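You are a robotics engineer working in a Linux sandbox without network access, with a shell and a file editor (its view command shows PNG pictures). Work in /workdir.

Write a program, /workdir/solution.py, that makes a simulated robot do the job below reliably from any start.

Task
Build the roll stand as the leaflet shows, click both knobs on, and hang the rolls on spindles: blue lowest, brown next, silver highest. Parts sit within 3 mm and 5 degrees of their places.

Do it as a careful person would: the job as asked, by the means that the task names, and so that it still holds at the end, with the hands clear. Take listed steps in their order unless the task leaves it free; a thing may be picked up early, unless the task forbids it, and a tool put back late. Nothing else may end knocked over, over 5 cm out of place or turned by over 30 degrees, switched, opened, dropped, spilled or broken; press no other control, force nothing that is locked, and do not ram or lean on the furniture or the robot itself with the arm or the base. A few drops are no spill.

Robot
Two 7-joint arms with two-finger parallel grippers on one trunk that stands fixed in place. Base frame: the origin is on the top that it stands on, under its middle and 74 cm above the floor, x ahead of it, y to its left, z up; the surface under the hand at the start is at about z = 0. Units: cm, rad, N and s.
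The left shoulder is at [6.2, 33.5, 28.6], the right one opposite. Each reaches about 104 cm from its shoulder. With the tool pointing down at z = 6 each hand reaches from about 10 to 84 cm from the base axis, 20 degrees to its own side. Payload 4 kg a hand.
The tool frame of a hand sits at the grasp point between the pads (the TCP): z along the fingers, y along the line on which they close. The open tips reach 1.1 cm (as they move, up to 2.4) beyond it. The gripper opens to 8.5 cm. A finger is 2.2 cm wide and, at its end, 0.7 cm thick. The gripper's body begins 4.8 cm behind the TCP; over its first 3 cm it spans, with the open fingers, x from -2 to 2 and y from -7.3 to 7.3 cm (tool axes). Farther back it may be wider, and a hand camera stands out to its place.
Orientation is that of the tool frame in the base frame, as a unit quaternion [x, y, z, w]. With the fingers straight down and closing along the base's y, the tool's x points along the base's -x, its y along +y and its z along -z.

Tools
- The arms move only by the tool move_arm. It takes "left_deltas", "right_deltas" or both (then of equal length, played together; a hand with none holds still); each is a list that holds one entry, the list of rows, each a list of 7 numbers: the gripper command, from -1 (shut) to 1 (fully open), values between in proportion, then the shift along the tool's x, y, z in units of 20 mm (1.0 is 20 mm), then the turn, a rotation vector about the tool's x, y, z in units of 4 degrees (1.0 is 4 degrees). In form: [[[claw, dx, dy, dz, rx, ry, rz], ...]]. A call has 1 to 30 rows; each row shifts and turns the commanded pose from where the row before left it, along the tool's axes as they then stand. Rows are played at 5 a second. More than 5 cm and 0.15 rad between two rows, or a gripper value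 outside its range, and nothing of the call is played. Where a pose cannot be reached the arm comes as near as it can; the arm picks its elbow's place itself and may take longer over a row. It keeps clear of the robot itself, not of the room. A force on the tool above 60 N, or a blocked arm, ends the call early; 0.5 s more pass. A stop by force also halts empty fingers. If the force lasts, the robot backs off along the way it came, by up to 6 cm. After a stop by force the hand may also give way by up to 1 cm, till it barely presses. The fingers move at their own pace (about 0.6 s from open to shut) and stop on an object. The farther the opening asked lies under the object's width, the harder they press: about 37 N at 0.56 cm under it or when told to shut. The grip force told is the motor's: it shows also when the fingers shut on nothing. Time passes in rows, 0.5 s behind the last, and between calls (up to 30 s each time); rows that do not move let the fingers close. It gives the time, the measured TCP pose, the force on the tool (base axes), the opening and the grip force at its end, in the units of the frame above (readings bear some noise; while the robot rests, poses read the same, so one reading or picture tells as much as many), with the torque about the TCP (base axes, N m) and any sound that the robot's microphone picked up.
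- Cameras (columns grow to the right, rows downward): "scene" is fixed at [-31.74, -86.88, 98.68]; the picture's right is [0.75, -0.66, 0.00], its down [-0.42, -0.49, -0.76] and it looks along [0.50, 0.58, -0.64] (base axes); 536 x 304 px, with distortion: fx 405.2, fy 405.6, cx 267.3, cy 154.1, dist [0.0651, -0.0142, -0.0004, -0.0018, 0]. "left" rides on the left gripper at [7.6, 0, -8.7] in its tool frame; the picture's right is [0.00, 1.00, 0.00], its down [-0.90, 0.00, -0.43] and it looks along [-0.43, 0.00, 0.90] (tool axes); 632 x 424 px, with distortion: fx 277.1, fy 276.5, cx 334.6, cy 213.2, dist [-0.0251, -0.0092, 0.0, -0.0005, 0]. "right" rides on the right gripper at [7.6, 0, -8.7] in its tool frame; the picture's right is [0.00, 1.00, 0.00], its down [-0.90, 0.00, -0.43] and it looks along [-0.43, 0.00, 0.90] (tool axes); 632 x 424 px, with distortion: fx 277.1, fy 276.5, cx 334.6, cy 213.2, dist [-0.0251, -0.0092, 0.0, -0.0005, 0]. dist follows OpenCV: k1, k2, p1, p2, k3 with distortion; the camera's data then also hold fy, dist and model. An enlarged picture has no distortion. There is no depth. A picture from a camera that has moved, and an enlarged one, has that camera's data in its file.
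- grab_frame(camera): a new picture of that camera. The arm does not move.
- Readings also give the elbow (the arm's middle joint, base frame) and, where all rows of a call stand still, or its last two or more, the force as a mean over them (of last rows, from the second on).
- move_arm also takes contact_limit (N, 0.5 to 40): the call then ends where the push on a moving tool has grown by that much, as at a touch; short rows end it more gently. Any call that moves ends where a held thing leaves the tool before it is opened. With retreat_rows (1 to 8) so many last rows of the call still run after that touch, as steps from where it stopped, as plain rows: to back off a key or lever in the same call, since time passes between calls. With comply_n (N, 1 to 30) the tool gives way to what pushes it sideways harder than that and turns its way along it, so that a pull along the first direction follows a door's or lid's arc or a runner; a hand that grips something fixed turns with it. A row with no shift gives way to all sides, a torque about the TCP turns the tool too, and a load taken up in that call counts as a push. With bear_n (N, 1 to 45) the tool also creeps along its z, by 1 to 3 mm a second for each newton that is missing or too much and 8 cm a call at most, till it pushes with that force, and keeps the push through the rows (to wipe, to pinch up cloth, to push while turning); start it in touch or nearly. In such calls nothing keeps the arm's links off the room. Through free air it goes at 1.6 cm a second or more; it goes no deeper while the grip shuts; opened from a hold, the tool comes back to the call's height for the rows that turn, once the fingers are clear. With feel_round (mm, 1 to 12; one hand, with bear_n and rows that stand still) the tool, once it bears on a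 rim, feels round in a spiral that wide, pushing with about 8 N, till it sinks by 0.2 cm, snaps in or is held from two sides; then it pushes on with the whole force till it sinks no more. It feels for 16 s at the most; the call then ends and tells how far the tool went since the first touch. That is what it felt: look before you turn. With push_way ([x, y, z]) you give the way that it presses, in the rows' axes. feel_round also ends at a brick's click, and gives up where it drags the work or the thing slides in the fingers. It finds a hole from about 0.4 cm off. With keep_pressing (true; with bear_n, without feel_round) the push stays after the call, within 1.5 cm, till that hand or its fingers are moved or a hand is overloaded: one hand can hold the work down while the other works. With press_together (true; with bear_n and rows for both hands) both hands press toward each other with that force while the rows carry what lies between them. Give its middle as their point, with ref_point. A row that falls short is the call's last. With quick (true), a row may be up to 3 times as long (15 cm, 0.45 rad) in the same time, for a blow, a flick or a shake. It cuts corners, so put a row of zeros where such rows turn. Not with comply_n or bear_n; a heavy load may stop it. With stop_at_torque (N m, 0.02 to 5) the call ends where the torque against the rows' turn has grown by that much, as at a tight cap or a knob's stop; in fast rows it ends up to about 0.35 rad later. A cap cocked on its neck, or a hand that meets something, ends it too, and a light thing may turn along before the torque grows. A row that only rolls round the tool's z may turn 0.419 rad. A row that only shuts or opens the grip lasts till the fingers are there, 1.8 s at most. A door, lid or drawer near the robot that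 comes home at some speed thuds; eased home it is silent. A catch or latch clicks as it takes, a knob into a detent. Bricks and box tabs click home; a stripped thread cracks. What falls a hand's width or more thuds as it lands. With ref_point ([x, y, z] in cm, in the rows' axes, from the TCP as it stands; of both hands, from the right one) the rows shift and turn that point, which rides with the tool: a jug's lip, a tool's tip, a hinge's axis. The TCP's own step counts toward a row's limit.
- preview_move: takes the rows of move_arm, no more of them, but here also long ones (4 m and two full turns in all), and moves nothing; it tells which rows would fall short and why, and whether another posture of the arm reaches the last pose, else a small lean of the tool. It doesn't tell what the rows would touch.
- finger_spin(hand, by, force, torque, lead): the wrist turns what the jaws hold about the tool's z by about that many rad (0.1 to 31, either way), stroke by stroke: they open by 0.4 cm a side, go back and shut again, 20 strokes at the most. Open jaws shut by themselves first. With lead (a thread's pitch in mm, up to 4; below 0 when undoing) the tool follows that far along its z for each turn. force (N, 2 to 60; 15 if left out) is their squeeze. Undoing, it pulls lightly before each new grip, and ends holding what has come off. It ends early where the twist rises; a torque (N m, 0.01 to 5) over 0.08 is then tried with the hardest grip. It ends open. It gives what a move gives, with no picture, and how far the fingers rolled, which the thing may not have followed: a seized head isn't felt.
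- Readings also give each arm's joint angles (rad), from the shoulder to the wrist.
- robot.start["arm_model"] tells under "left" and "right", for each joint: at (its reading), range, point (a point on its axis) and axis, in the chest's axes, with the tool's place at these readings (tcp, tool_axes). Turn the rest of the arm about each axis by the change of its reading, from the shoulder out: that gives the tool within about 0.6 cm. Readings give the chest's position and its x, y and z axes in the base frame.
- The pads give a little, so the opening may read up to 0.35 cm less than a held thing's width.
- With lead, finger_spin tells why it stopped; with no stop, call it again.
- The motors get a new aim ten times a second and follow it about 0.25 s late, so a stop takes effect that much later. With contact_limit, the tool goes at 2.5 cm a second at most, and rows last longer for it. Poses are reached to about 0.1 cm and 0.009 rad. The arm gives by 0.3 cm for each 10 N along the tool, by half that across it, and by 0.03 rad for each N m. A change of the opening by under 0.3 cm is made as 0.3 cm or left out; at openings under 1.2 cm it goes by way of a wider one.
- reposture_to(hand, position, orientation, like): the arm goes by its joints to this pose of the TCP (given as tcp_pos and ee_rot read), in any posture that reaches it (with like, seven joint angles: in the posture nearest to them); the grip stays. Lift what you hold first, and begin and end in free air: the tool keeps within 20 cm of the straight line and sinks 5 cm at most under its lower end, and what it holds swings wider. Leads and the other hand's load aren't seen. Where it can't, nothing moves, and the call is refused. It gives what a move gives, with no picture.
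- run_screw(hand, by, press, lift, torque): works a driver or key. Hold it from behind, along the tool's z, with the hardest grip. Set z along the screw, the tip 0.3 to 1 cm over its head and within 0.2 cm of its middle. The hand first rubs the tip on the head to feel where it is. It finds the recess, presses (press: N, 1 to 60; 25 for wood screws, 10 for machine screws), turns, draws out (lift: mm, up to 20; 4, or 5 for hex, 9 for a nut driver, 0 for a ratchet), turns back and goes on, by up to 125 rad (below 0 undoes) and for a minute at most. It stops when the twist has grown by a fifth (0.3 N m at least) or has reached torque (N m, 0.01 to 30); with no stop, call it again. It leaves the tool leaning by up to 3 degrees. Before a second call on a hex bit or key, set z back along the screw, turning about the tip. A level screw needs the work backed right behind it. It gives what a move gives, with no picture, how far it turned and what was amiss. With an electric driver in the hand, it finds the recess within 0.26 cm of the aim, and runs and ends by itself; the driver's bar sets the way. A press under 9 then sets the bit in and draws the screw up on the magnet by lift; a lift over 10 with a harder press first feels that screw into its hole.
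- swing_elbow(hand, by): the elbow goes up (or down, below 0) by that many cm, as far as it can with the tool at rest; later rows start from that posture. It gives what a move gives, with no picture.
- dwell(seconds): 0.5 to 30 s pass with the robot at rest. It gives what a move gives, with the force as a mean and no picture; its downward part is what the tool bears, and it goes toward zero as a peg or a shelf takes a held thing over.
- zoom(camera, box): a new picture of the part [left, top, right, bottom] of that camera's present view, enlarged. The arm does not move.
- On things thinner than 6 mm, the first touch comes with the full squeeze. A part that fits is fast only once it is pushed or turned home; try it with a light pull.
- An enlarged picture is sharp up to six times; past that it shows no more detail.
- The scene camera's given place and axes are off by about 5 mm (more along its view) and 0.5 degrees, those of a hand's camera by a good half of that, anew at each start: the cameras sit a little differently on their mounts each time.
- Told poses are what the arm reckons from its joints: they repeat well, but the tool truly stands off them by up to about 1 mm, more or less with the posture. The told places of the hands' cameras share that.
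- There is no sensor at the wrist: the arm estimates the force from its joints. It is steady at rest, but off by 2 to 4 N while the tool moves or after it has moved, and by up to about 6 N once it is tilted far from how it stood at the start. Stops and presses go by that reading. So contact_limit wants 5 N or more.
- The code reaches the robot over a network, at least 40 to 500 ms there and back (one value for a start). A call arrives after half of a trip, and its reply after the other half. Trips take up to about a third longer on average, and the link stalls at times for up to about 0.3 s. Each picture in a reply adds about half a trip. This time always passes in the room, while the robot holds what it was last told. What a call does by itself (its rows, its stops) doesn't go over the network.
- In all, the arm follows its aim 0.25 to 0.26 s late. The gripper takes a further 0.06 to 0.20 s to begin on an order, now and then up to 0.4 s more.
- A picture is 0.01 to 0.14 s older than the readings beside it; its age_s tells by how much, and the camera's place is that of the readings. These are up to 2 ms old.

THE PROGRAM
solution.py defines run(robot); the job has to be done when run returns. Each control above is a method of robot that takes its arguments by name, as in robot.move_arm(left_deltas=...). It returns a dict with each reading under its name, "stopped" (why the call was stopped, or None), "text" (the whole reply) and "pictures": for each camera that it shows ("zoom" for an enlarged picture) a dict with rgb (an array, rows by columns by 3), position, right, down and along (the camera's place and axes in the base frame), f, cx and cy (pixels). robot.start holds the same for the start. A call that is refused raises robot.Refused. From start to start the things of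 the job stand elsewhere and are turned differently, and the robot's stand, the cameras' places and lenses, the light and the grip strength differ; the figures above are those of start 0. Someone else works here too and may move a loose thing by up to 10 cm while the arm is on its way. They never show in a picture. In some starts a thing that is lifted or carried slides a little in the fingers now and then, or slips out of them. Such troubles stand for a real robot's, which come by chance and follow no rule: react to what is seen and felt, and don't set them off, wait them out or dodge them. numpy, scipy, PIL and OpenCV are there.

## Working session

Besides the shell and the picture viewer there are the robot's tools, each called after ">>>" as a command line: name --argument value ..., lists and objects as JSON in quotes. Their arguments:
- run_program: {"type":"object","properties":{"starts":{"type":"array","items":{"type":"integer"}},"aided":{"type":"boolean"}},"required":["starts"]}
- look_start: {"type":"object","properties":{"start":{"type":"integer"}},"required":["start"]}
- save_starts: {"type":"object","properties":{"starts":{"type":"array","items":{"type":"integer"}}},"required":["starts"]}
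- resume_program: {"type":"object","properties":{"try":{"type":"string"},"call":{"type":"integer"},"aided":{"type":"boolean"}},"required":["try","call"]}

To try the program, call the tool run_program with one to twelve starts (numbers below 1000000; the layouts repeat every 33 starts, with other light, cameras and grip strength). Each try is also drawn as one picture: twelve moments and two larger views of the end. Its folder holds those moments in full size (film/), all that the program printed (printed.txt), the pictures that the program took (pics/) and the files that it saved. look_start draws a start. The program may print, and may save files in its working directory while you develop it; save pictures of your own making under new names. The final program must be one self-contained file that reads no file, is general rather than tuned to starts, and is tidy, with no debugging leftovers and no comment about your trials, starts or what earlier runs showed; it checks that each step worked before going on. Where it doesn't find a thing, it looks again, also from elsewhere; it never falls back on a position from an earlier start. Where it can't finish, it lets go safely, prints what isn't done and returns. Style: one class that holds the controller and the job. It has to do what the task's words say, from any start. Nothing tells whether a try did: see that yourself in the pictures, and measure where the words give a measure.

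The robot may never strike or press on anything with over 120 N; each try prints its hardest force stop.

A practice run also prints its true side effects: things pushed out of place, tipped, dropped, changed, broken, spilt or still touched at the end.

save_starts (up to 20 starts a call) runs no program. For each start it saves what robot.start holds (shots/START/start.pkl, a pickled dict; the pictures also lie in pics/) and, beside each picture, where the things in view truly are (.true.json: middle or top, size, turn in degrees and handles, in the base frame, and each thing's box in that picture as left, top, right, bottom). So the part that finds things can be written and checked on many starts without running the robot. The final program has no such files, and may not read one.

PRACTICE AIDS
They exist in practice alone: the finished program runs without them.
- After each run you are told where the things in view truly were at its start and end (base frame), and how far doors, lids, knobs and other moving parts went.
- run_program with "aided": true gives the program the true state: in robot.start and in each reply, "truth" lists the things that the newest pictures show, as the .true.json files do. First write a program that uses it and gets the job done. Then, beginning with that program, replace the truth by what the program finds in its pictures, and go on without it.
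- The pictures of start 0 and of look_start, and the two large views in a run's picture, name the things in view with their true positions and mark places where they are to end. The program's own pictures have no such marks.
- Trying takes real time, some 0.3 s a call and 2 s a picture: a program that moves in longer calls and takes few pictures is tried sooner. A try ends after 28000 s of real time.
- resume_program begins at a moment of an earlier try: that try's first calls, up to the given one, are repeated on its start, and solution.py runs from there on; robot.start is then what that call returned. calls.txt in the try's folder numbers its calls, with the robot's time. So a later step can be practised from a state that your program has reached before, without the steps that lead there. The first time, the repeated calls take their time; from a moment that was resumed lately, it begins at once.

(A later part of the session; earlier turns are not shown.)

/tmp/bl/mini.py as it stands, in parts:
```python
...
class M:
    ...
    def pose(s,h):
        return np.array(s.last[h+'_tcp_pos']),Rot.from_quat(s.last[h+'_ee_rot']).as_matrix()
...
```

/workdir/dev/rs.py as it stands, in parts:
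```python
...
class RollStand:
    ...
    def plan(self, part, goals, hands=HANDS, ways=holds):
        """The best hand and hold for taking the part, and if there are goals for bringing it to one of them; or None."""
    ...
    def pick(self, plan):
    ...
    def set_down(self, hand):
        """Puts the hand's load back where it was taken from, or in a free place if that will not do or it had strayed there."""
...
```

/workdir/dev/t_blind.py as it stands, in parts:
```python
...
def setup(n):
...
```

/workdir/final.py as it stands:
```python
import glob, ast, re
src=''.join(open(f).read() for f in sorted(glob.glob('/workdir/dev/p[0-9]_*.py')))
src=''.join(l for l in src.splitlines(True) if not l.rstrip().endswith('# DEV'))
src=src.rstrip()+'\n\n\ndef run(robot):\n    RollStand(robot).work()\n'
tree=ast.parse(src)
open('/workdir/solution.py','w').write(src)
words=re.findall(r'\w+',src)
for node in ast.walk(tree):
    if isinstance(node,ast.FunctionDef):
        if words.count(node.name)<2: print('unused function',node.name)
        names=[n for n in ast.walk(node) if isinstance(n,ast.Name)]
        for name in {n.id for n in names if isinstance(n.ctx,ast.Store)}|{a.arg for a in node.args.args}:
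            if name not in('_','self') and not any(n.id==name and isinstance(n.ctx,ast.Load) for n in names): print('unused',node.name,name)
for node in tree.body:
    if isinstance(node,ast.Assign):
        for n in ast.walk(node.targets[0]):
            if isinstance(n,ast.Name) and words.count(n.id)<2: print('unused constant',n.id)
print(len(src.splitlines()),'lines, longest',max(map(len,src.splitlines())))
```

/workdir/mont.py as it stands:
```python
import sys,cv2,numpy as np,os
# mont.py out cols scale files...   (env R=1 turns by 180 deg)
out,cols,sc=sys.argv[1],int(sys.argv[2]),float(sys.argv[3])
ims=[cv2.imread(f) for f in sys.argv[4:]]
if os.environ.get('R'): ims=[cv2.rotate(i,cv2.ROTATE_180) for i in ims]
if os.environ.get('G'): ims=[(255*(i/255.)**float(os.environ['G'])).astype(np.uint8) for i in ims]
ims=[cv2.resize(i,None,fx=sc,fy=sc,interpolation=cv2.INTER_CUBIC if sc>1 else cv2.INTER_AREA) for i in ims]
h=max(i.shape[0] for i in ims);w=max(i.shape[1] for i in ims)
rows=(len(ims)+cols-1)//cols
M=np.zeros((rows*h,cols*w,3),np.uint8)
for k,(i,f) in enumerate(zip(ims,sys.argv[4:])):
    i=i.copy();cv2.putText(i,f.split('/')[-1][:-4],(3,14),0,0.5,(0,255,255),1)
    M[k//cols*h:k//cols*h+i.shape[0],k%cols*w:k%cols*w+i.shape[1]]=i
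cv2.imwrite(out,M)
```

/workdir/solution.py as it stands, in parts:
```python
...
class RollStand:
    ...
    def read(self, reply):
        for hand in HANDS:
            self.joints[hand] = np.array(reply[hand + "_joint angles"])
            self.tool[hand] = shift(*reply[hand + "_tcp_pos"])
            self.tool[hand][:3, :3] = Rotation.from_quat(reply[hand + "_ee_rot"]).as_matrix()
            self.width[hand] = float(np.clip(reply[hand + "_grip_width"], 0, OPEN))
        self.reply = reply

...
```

```bash
cd /workdir; echo OLD; cp final_v3.py dev/rs.py; (cd dev; timeout 100 python3 t_setdown2.py); python3 build.py && python3 final.py && cp solution.py final_v4.py; diff final_v3.py final_v4.py; (cd dev; cat > t_sd3.py <<'EOF'
from t_blind import *
def case(a):
    n,name=a; out=io.StringIO(); t=time.time()
    with contextlib.redirect_stdout(out):
        r,j=setup(n); p=j.parts[name]; plan=j.plan(p,[]); j.pick(plan); p.strayed=True
        try: j.set_down(plan.hand); res=f'OK {p.pose[:3,3].round(2)}'
        except Trouble as e: res=str(e)
    return f'{a} {res} cpu={time.time()-t:.0f}'
if __name__=='__main__':
    with Pool(2) as p:
        for s in p.imap(case,[(n,k) for n in (5,9) for k in ('blue','silver','spindle 1','rail','tie','panel 1','knob 1')]): print(s,flush=True)
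EOF
echo NEW; timeout 100 python3 t_sd3.py; cp ../final_v3.py rs.py; echo OLD; timeout 100 python3 t_sd3.py); python3 build.py; cp final_v4.py solution.py
```

```text
OLD
(0.3, 0, 0) OK [36.6 13.7  3.1] cpu=0
(0.3, 25, 0) OK [36.6 13.7  3.1] cpu=0
(0, 0, 0) OK [36.6 13.7  3.1] cpu=0
(0, 25, 0) OK [36.6 13.7  3.1] cpu=0
(-0.3, 0, 0) OK [36.6 13.7  3.1] cpu=0
(-0.3, 25, 0) there is no place to set down the knob 1 cpu=0
(-0.6, 0, 0) OK [36.6 13.7  3.1] cpu=0
(-0.6, 25, 0) there is no place to set down the knob 1 cpu=0
(-1, 0, 0) there is no place to set down the knob 1 cpu=0
(-1, 25, 0) there is no place to set down the knob 1 cpu=0
(0, 90, 0) there is no place to set down the knob 1 cpu=0
(0, -60, 0) there is no place to set down the knob 1 cpu=0
unused function __init__
2444 lines, longest 152
1839c1839
<         """Tool poses for setting the load down where there is room: a knob on the base, the way it stood, and all else on the bench."""
---
>         """Tool poses for setting the load down on the bench where there is room; a knob goes the way it stood, and best on the base."""
1840a1841
>         stances, spots = [self.hanging(hand)], [(x, y, 0) for y in (0, 12, -12, 24, -24, 36, -36) for x in (16, 50, 24)]
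1842,1847c1843,1850
<             spots, tool = moved(self.parts["base"].pose, np.array(KNOB_SPOTS)), shift(*-part.home[:3, 3]) @ part.home @ inverse(part.grip)
<         else:
<             tool = self.hanging(hand)
<             spots = [(x, y, -moved(tool, load)[:, 2].min()) for y in (0, 12, -12, 24, -24, 36, -36) for x in (16, 50, 24)]
<         tools = (shift(*spot) @ turn(Z, yaw) @ tool for spot in spots for yaw in (-90, 90, 180, 0, 45, -45, 135, -135))
<         return (tool for tool in tools if self.hand_room([shift(z=2) @ tool], self.width[hand], obstacles, load) > 1.5)
---
>             stances.insert(0, shift(*-part.home[:3, 3]) @ part.home @ inverse(part.grip))
>             spots[:0] = moved(self.parts["base"].pose, np.array(KNOB_SPOTS)) - KNOB_HEIGHT / 2 * Z
>         for stance, spot, yaw in itertools.product(stances, spots, (-90, 90, 180, 0, 45, -45, 135, -135)):
>             balls = carried(stance, hand_balls(round(self.width[hand], 1)))
>             lowest = min(moved(stance, load)[:, 2].min(), np.min(balls[:, 2] - balls[:, 3]))
>             tool = shift(*spot) @ shift(z=-lowest) @ turn(Z, yaw) @ stance
>             if self.hand_room([shift(z=2) @ tool], self.width[hand], obstacles, load) > 1.5:
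>                 yield tool
NEW
(5, 'blue') OK [32.  45.   3.8] cpu=1
(5, 'silver') OK [16.8 50.5  1.7] cpu=4
(5, 'spindle 1') OK [16.   13.18  4.39] cpu=1
(5, 'rail') OK [12.82 -3.18  1.5 ] cpu=0
(5, 'tie') OK [12.82 -3.18  0.9 ] cpu=0
(5, 'panel 1') OK [14.3 -1.7  1. ] cpu=2
(5, 'knob 1') OK [36.6  13.7   3.05] cpu=3
(9, 'blue') OK [25.5 22.3  3.8] cpu=3
(9, 'silver') OK [10.  20.6  2.4] cpu=2
(9, 'spindle 1') OK [ 16.   -12.46   6.69] cpu=1
(9, 'rail') OK [50.  -4.5  1.5] cpu=1
(9, 'tie') OK [50.  -7.5  0.9] cpu=1
(9, 'panel 1') OK [16.   -2.39  1.  ] cpu=1
(9, 'knob 1') OK [ 31.7  -10.     3.05] cpu=2
OLD
(5, 'blue') OK [32.  45.   3.8] cpu=1
(5, 'silver') OK [16.8 50.5  1.7] cpu=4
(5, 'spindle 1') OK [16.   13.18  4.39] cpu=1
(5, 'rail') OK [12.82 -3.18  1.5 ] cpu=0
(5, 'tie') OK [12.82 -3.18  0.5 ] cpu=0
(5, 'panel 1') OK [14.3 -1.7  1. ] cpu=2
(5, 'knob 1') OK [36.6  13.7   3.05] cpu=3
(9, 'blue') OK [25.5 22.3  3.8] cpu=3
(9, 'silver') OK [10.  20.6  2.4] cpu=2
(9, 'spindle 1') OK [ 16.   -12.46   6.69] cpu=1
(9, 'rail') OK [50.  -4.5  1.5] cpu=1
(9, 'tie') OK [ 43.6 -42.    2.3] cpu=1
(9, 'panel 1') OK [16.   -2.39  1.  ] cpu=2
(9, 'knob 1') OK [ 31.7  -10.     3.05] cpu=2
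```

```bash
cd /workdir; ls runs | cut -c1-3 | uniq -c | awk '$1>5' | while read c n; do echo "$n ($c): $(for d in runs/${n}_*; do stat -c %y $d/solution.py | cut -c12-16; done | sort | tr '\n' ' ')"; done; ls runs | cut -c1-3 | uniq | tail -14 | while read n; do echo -n "$n $(stat -c %y $(ls -d runs/${n}_* | head -1)/solution.py | cut -c12-16); "; done; cmp solution.py final_v4.py && python3 -c "import ast;ast.parse(open('solution.py').read())" && tail -5 solution.py
```

```text
021 (8): 09:59 09:59 09:59 09:59 10:00 10:00 10:00 10:00 
023 (6): 11:25 11:25 11:25 11:25 11:25 11:25 
031 (6): 20:38 20:38 20:38 20:38 20:39 20:39 
033 (6): 22:34 22:34 22:34 22:34 22:34 22:34 
034 (6): 23:17 23:17 23:17 23:17 23:17 23:17 
042 (6): 01:54 01:54 01:54 01:54 01:54 01:54 
043 (6): 02:56 02:56 02:56 02:56 02:57 02:57 
027 15:41; 028 16:49; 029 17:53; 030 19:34; 031 20:39; 033 22:34; 034 23:17; 035 00:32; 037 00:54; 038 00:56; 039 00:59; 041 01:10; 042 01:54; 043 02:56;         self.leave()


def run(robot):
    RollStand(robot).work()
```

>>> run_program --starts '[1127,1330,1365,1401,1435,1470]'

```text
start 1127: the program ran to its end; ended at 801 s after 429 calls; force stops 0; side effects: none; picture: runs/044_start1127/film.png
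truly, at the start (base frame, cm): roll stand base middle [36.6, 13.7, 1.0], turned -96.0 degrees; stepped end panel middle [44.5, 45.0, 8.9], turned -90.0 degrees; stepped end panel middle [49.2, 45.0, 8.9], turned -90.0 degrees; roll spindle middle [28.7, -22.0, 2.6], turned -90.0 degrees; small freezer bag roll middle [32.0, 45.0, 3.8], turned -90.0 degrees; roll spindle middle [33.5, -22.0, 2.6], turned -90.0 degrees; small parchment roll middle [39.3, 45.0, 3.9], turned -90.0 degrees; roll spindle middle [38.3, -22.0, 2.6], turned -90.0 degrees; small foil roll middle [16.8, 50.5, 1.7], turned -89.0 degrees; notched rail middle [48.8, -22.0, 2.5], turned -90.0 degrees; tie bar middle [43.6, -22.0, 2.3], turned -90.0 degrees; stud knob middle [15.1, -19.8, 1.1], turned -119.0 degrees; stud knob middle [15.5, -6.9, 1.1], turned 91.0 degrees; grey draining board middle [36.0, -22.0, 1.2], turned -90.0 degrees; roll stand leaflet middle [62.5, 11.5, 13.3], turned -90.0 degrees; grey draining board middle [36.0, 45.0, 1.8], turned -90.0 degrees
truly, at the end (base frame, cm): roll stand base middle [36.6, 13.7, 1.0], turned -96.0 degrees; stepped end panel middle [37.7, 25.0, 8.9], turned 174.0 degrees; stepped end panel middle [35.5, 2.5, 8.9], turned 174.0 degrees; roll spindle middle [42.0, 13.1, 6.3], turned -96.0 degrees; small freezer bag roll middle [42.1, 13.2, 5.7], turned -96.0 degrees; roll spindle middle [36.6, 13.7, 8.3], turned -96.0 degrees; small parchment roll middle [36.6, 13.7, 7.7], turned -96.0 degrees; roll spindle middle [31.1, 14.2, 10.3], turned 84.0 degrees; small foil roll middle [31.0, 14.2, 9.7], turned -96.0 degrees; notched rail middle [45.8, 12.8, 4.7], turned 84.0 degrees; tie bar middle [27.3, 14.7, 15.1], turned -95.0 degrees; stud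 knob middle [28.4, 25.9, 16.6], turned -124.0 degrees; stud knob middle [26.2, 3.5, 16.6], turned 90.0 degrees; roll stand leaflet middle [62.5, 11.5, 13.3], turned -90.0 degrees; grey draining board middle [36.0, -22.0, 1.2], turned -90.0 degrees; grey draining board middle [36.0, 45.0, 1.8], turned -90.0 degrees
Trouble: the panel 2 slipped out of the left hand.
The stand is built and the three rolls hang on it.

start 1330: the program ran to its end; ended at 1261 s after 524 calls; force stops 0; side effects: wraps foil broken; wraps foil is still touched; picture: runs/044_start1330/film.png
truly, at the start (base frame, cm): roll stand base middle [33.8, 10.6, 1.0], turned -96.0 degrees; stepped end panel middle [41.9, 44.1, 8.9], turned -98.0 degrees; stepped end panel middle [46.6, 43.5, 8.9], turned -98.0 degrees; roll spindle middle [27.3, -23.7, 2.6], turned -93.0 degrees; small freezer bag roll middle [29.5, 45.8, 3.8], turned -98.0 degrees; roll spindle middle [32.1, -24.0, 2.6], turned -93.0 degrees; small parchment roll middle [36.8, 44.8, 3.9], turned -98.0 degrees; roll spindle middle [36.9, -24.3, 2.6], turned -93.0 degrees; small foil roll middle [13.9, 49.2, 2.4], turned 16.0 degrees; notched rail middle [47.4, -24.9, 2.5], turned -93.0 degrees; tie bar middle [42.2, -24.6, 2.3], turned -93.0 degrees; stud knob middle [21.6, -28.0, 2.1], turned 39.0 degrees; stud knob middle [14.6, -11.4, 1.1], turned 48.0 degrees; grey draining board middle [34.6, -24.1, 1.2], turned -93.0 degrees; roll stand leaflet middle [62.5, 11.5, 13.3], turned -90.0 degrees
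truly, at the end (base frame, cm): roll stand base middle [33.8, 10.6, 1.0], turned -96.0 degrees; stepped end panel middle [32.7, -0.7, 8.9], turned 175.0 degrees; stepped end panel middle [34.8, 21.8, 8.9], turned 175.0 degrees; roll spindle middle [27.3, -23.7, 2.6], turned -94.0 degrees; small freezer bag roll middle [29.5, 45.8, 3.8], turned -98.0 degrees; roll spindle middle [32.1, -24.0, 2.6], turned -93.0 degrees; small parchment roll middle [36.8, 44.8, 3.9], turned -98.0 degrees; roll spindle middle [9.8, 26.5, 0.8], turned -14.0 degrees; small foil roll middle [19.2, 49.6, 22.7], turned 1.0 degrees; notched rail middle [43.0, 9.8, 4.7], turned -95.0 degrees; tie bar middle [24.5, 11.5, 15.1], turned -95.0 degrees; stud knob middle [25.4, 22.7, 16.6], turned 33.0 degrees; stud knob middle [23.4, 0.1, 16.6], turned 41.0 degrees; grey draining board middle [33.5, 45.3, 1.8], turned -98.0 degrees; roll stand leaflet middle [62.5, 11.5, 13.3], turned -90.0 degrees
Trouble: the silver is not where it was.
Trouble: the silver roll has swung round in the fingers, and its spindle may have slid.
Trouble: the silver roll has swung round in the fingers, and its spindle may have slid.
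Trouble: there is no place to set down the silver.
Trouble: neither hand gets a good hold on the silver.
Trouble: the spindle 2 slipped out of the right hand.
Trouble: there is no place to set down the silver.
Trouble: there is no place to set down the silver.
Trouble: there is no place to set down the silver.
Trouble: there is no place to set down the silver.
Trouble: there is no place to set down the silver.
Trouble: there is no place to set down the silver.
Giving up: the silver could not be put in its place. Not in place: silver, brown, blue.
Trouble: there is no place to set down the silver.

start 1365: the program ran to its end; ended at 1000 s after 417 calls; force stops 0; side effects: none; picture: runs/044_start1365/film.png
truly, at the start (base frame, cm): roll stand base middle [29.3, 11.2, 1.0], turned 98.0 degrees; stepped end panel middle [40.0, 52.0, 8.9], turned -71.0 degrees; stepped end panel middle [44.5, 53.5, 8.9], turned -71.0 degrees; roll spindle middle [28.7, -22.0, 2.6], turned -90.0 degrees; small freezer bag roll middle [28.2, 48.0, 3.8], turned -71.0 degrees; roll spindle middle [33.5, -22.0, 2.6], turned -90.0 degrees; small parchment roll middle [35.1, 50.3, 3.9], turned -71.0 degrees; roll spindle middle [38.3, -22.0, 2.6], turned -90.0 degrees; small foil roll middle [6.7, 47.6, 1.8], turned -72.0 degrees; notched rail middle [48.8, -22.0, 2.5], turned -90.0 degrees; tie bar middle [43.6, -22.0, 2.3], turned -90.0 degrees; roll stand leaflet middle [62.9, 12.4, 13.3], turned -89.0 degrees; grey draining board middle [36.0, -22.0, 1.2], turned -90.0 degrees; grey draining board middle [32.0, 49.2, 1.8], turned -71.0 degrees
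truly, at the end (base frame, cm): roll stand base middle [29.3, 11.2, 1.0], turned 98.0 degrees; stepped end panel middle [30.9, 0.1, 8.9], turned -172.0 degrees; stepped end panel middle [27.8, 22.4, 8.9], turned -172.0 degrees; roll spindle middle [23.9, 10.5, 10.3], turned -82.0 degrees; small freezer bag roll middle [34.9, 12.1, 5.7], turned -82.0 degrees; roll spindle middle [34.8, 12.2, 6.3], turned -82.0 degrees; small parchment roll middle [29.4, 11.2, 7.7], turned -82.0 degrees; roll spindle middle [29.3, 11.3, 8.3], turned -82.0 degrees; small foil roll middle [23.9, 10.6, 9.7], turned -82.0 degrees; notched rail middle [38.5, 12.6, 4.7], turned -82.0 degrees; tie bar middle [20.1, 9.9, 15.1], turned -82.0 degrees; grey draining board middle [36.0, -22.0, 1.2], turned -90.0 degrees; roll stand leaflet middle [62.9, 12.4, 13.3], turned -89.0 degrees; grey draining board middle [32.0, 49.2, 1.8], turned -71.0 degrees
The stand is built and the three rolls hang on it.

start 1401: the program ran to its end; ended at 857 s after 419 calls; force stops 0; side effects: none; picture: runs/044_start1401/film.png
truly, at the start (base frame, cm): roll stand base middle [38.2, 9.8, 1.0], turned -92.0 degrees; stepped end panel middle [40.0, 41.8, 8.9], turned -89.0 degrees; stepped end panel middle [44.7, 41.9, 8.9], turned -89.0 degrees; roll spindle middle [27.7, -26.0, 2.6], turned -91.0 degrees; small freezer bag roll middle [15.7, 54.9, 3.0], turned 16.0 degrees; roll spindle middle [32.5, -26.0, 2.6], turned -91.0 degrees; small parchment roll middle [34.8, 41.7, 3.9], turned -89.0 degrees; roll spindle middle [37.3, -26.1, 2.6], turned -91.0 degrees; small foil roll middle [19.5, 28.6, 3.0], turned 83.0 degrees; notched rail middle [47.8, -26.3, 2.5], turned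 -91.0 degrees; tie bar middle [42.6, -26.2, 2.3], turned -91.0 degrees; stud knob middle [20.6, -22.8, 2.1], turned -124.0 degrees; stud knob middle [14.1, -16.2, 1.1], turned -123.0 degrees; roll stand leaflet middle [61.5, 12.9, 13.3], turned -91.0 degrees; grey draining board middle [35.0, -26.1, 1.2], turned -91.0 degrees; grey draining board middle [31.5, 41.7, 1.8], turned -89.0 degrees
truly, at the end (base frame, cm): roll stand base middle [38.2, 9.8, 1.0], turned -92.0 degrees; stepped end panel middle [37.9, -1.5, 8.9], turned -1.0 degrees; stepped end panel middle [38.4, 21.1, 8.9], turned -1.0 degrees; roll spindle middle [32.7, 9.9, 6.3], turned -91.0 degrees; small freezer bag roll middle [32.7, 10.0, 5.7], turned 88.0 degrees; roll spindle middle [38.1, 9.7, 8.3], turned 89.0 degrees; small parchment roll middle [38.2, 9.8, 7.7], turned -92.0 degrees; roll spindle middle [43.7, 9.5, 10.3], turned 88.0 degrees; small foil roll middle [43.8, 9.8, 9.7], turned -91.0 degrees; notched rail middle [29.0, 10.0, 4.7], turned -91.0 degrees; tie bar middle [47.5, 9.5, 15.1], turned 89.0 degrees; stud knob middle [47.8, 20.8, 16.6], turned -116.0 degrees; stud knob middle [47.3, -1.7, 16.6], turned -124.0 degrees; grey draining board middle [35.0, -26.1, 1.2], turned -91.0 degrees; roll stand leaflet middle [61.5, 12.9, 13.3], turned -91.0 degrees; grey draining board middle [31.5, 41.7, 1.8], turned -89.0 degrees
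The stand is built and the three rolls hang on it.

start 1435: the program ran to its end; ended at 1006 s after 471 calls; force stops 0; side effects: none; picture: runs/044_start1435/film.png
truly, at the start (base frame, cm): roll stand base middle [31.2, 21.2, 1.0], turned -12.0 degrees; stepped end panel middle [37.6, 56.7, 8.9], turned -88.0 degrees; stepped end panel middle [42.3, 56.9, 8.9], turned -88.0 degrees; roll spindle middle [28.3, -10.8, 2.6], turned -92.0 degrees; small freezer bag roll middle [25.1, 56.2, 3.8], turned -88.0 degrees; roll spindle middle [33.1, -11.0, 2.6], turned -92.0 degrees; small parchment roll middle [32.4, 56.5, 3.9], turned -88.0 degrees; roll spindle middle [37.9, -11.1, 2.6], turned -92.0 degrees; small foil roll middle [10.7, 50.5, 2.4], turned 60.0 degrees; notched rail middle [48.4, -11.6, 2.5], turned -92.0 degrees; tie bar middle [43.2, -11.4, 2.3], turned -92.0 degrees; stud knob middle [23.8, -0.7, 2.1], turned 174.0 degrees; stud knob middle [9.9, -14.4, 1.1], turned 154.0 degrees; grey draining board middle [35.6, -11.1, 1.2], turned -92.0 degrees; grey draining board middle [29.1, 56.4, 1.8], turned -88.0 degrees; roll stand leaflet middle [62.5, 21.5, 13.3], turned -90.0 degrees
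truly, at the end (base frame, cm): roll stand base middle [31.2, 21.2, 1.0], turned -12.0 degrees; stepped end panel middle [20.1, 23.5, 8.9], turned -102.0 degrees; stepped end panel middle [42.2, 18.9, 8.9], turned -102.0 degrees; roll spindle middle [32.2, 26.5, 6.3], turned -12.0 degrees; small freezer bag roll middle [32.3, 26.6, 5.7], turned -12.0 degrees; roll spindle middle [30.0, 15.8, 10.3], turned -12.0 degrees; small parchment roll middle [31.2, 21.1, 7.7], turned -12.0 degrees; roll spindle middle [31.1, 21.2, 8.3], turned -12.0 degrees; small foil roll middle [30.0, 15.7, 9.7], turned 168.0 degrees; notched rail middle [33.0, 30.2, 4.7], turned 168.0 degrees; tie bar middle [29.2, 12.1, 15.1], turned -12.0 degrees; stud knob middle [40.2, 9.7, 16.6], turned 161.0 degrees; stud knob middle [18.2, 14.3, 16.6], turned 145.0 degrees; grey draining board middle [35.6, -11.1, 1.2], turned -92.0 degrees; roll stand leaflet middle [62.5, 21.5, 13.3], turned -90.0 degrees; grey draining board middle [29.1, 56.4, 1.8], turned -88.0 degrees
Trouble: the panel 2 does not go in.
Trouble: the spindle does not go into the roll.
The stand is built and the three rolls hang on it.

start 1470: the program ran to its end; ended at 879 s after 452 calls; force stops 0; side effects: none; picture: runs/044_start1470/film.png
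truly, at the start (base frame, cm): roll stand base middle [35.2, 6.7, 1.0], turned -84.0 degrees; stepped end panel middle [44.5, 40.0, 8.9], turned -90.0 degrees; stepped end panel middle [49.2, 40.0, 8.9], turned -90.0 degrees; roll spindle middle [28.7, -27.9, 2.6], turned -91.0 degrees; small freezer bag roll middle [32.0, 49.3, 3.6], turned -93.0 degrees; roll spindle middle [33.5, -27.9, 2.6], turned -91.0 degrees; small parchment roll middle [39.3, 40.0, 3.9], turned -90.0 degrees; roll spindle middle [38.3, -28.0, 2.6], turned -91.0 degrees; small foil roll middle [15.7, 26.7, 1.7], turned 96.0 degrees; notched rail middle [48.8, -28.1, 2.5], turned -91.0 degrees; tie bar middle [43.6, -28.0, 2.3], turned -91.0 degrees; grey draining board middle [36.0, -28.0, 1.2], turned -91.0 degrees; roll stand leaflet middle [62.5, 6.5, 13.3], turned -90.0 degrees; grey draining board middle [36.0, 40.0, 1.8], turned -90.0 degrees; press post middle [48.0, -30.5, -14.8], turned -90.0 degrees; press post middle [48.0, -38.5, -14.8], turned -90.0 degrees
truly, at the end (base frame, cm): roll stand base middle [35.2, 6.7, 1.0], turned -84.0 degrees; stepped end panel middle [34.2, 17.9, 8.9], turned -174.0 degrees; stepped end panel middle [36.4, -4.5, 8.9], turned -174.0 degrees; roll spindle middle [40.7, 7.3, 6.3], turned -84.0 degrees; small freezer bag roll middle [40.6, 7.3, 5.7], turned -84.0 degrees; roll spindle middle [35.2, 6.8, 8.3], turned -84.0 degrees; small parchment roll middle [35.1, 6.8, 7.7], turned -84.0 degrees; roll spindle middle [29.7, 6.3, 10.3], turned -84.0 degrees; small foil roll middle [29.9, 6.2, 9.7], turned 96.0 degrees; notched rail middle [44.4, 7.6, 4.7], turned -84.0 degrees; tie bar middle [26.0, 5.8, 15.1], turned -84.0 degrees; roll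 stand leaflet middle [62.5, 6.5, 13.3], turned -90.0 degrees; grey draining board middle [36.0, -28.0, 1.2], turned -91.0 degrees; grey draining board middle [36.0, 40.0, 1.8], turned -90.0 degrees
Trouble: the tie slipped out of the right hand.
Trouble: the spindle does not go into the roll.
The stand is built and the three rolls hang on it.
```

```bash
cd /workdir && cat > ends6.txt <<'EOF'
1127|36.6 13.7 -96|p 37.7 25.0 8.9 174;p 35.5 2.5 8.9 174;s 42.0 13.1 6.3 -96;U 42.1 13.2 5.7 -96;s 36.6 13.7 8.3 -96;B 36.6 13.7 7.7 -96;s 31.1 14.2 10.3 84;F 31.0 14.2 9.7 -96;r 45.8 12.8 4.7 84;t 27.3 14.7 15.1 -95;k 28.4 25.9 16.6 0;k 26.2 3.5 16.6 0
1365|29.3 11.2 98|p 30.9 0.1 8.9 -172;p 27.8 22.4 8.9 -172;s 23.9 10.5 10.3 -82;U 34.9 12.1 5.7 -82;s 34.8 12.2 6.3 -82;B 29.4 11.2 7.7 -82;s 29.3 11.3 8.3 -82;F 23.9 10.6 9.7 -82;r 38.5 12.6 4.7 -82;t 20.1 9.9 15.1 -82
1401|38.2 9.8 -92|p 37.9 -1.5 8.9 -1;p 38.4 21.1 8.9 -1;s 32.7 9.9 6.3 -91;U 32.7 10.0 5.7 88;s 38.1 9.7 8.3 89;B 38.2 9.8 7.7 -92;s 43.7 9.5 10.3 88;F 43.8 9.8 9.7 -91;r 29.0 10.0 4.7 -91;t 47.5 9.5 15.1 89;k 47.8 20.8 16.6 0;k 47.3 -1.7 16.6 0
1435|31.2 21.2 -12|p 20.1 23.5 8.9 -102;p 42.2 18.9 8.9 -102;s 32.2 26.5 6.3 -12;U 32.3 26.6 5.7 -12;s 30.0 15.8 10.3 -12;B 31.2 21.1 7.7 -12;s 31.1 21.2 8.3 -12;F 30.0 15.7 9.7 168;r 33.0 30.2 4.7 168;t 29.2 12.1 15.1 -12;k 40.2 9.7 16.6 0;k 18.2 14.3 16.6 0
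1470|35.2 6.7 -84|p 34.2 17.9 8.9 -174;p 36.4 -4.5 8.9 -174;s 40.7 7.3 6.3 -84;U 40.6 7.3 5.7 -84;s 35.2 6.8 8.3 -84;B 35.1 6.8 7.7 -84;s 29.7 6.3 10.3 -84;F 29.9 6.2 9.7 96;r 44.4 7.6 4.7 -84;t 26.0 5.8 15.1 -84
EOF
python3 meas.py < ends6.txt
python3 mont.py chk44.png 7 0.42 $(ls runs/044_start1365/pics/*.png | tail -26 | head -21) $(ls runs/044_start1470/pics/*.png | tail -26 | head -21)
python3 mont.py chk44b.png 8 0.37 $(ls runs/044_start1330/pics/*.png | awk -F/ '{split($4,a,"_"); if (a[1]+0>=265) print}' | head -72); ls runs/044_start1330/pics/*.png | wc -l
```

```text
1127 worst 1.5 mm, 1 deg | p0.5 p0.5 s1.1 U0.5 s0.5 B0.2 s0.7 F1.3 r0.7 t1.0 k0.7 k1.5
1365 worst 2.5 mm, 0 deg | p1.0 p0.6 s0.9 U2.1 s2.5 B1.0 s1.1 F1.7 r1.7 t0.2
1401 worst 1.9 mm, 1 deg | p0.5 p0.5 s0.5 U0.8 s1.5 B0.2 s1.9 F1.6 r0.5 t0.9 k1.1 k0.6
1435 worst 1.9 mm, 0 deg | p0.4 p0.6 s1.6 U0.3 s0.9 B1.0 s1.1 F1.4 r0.9 t1.0 k1.9 k1.1
1470 worst 1.8 mm, 0 deg | p1.1 p1.1 s0.8 U1.0 s1.1 B1.4 s1.5 F1.8 r0.7 t0.6
144
```

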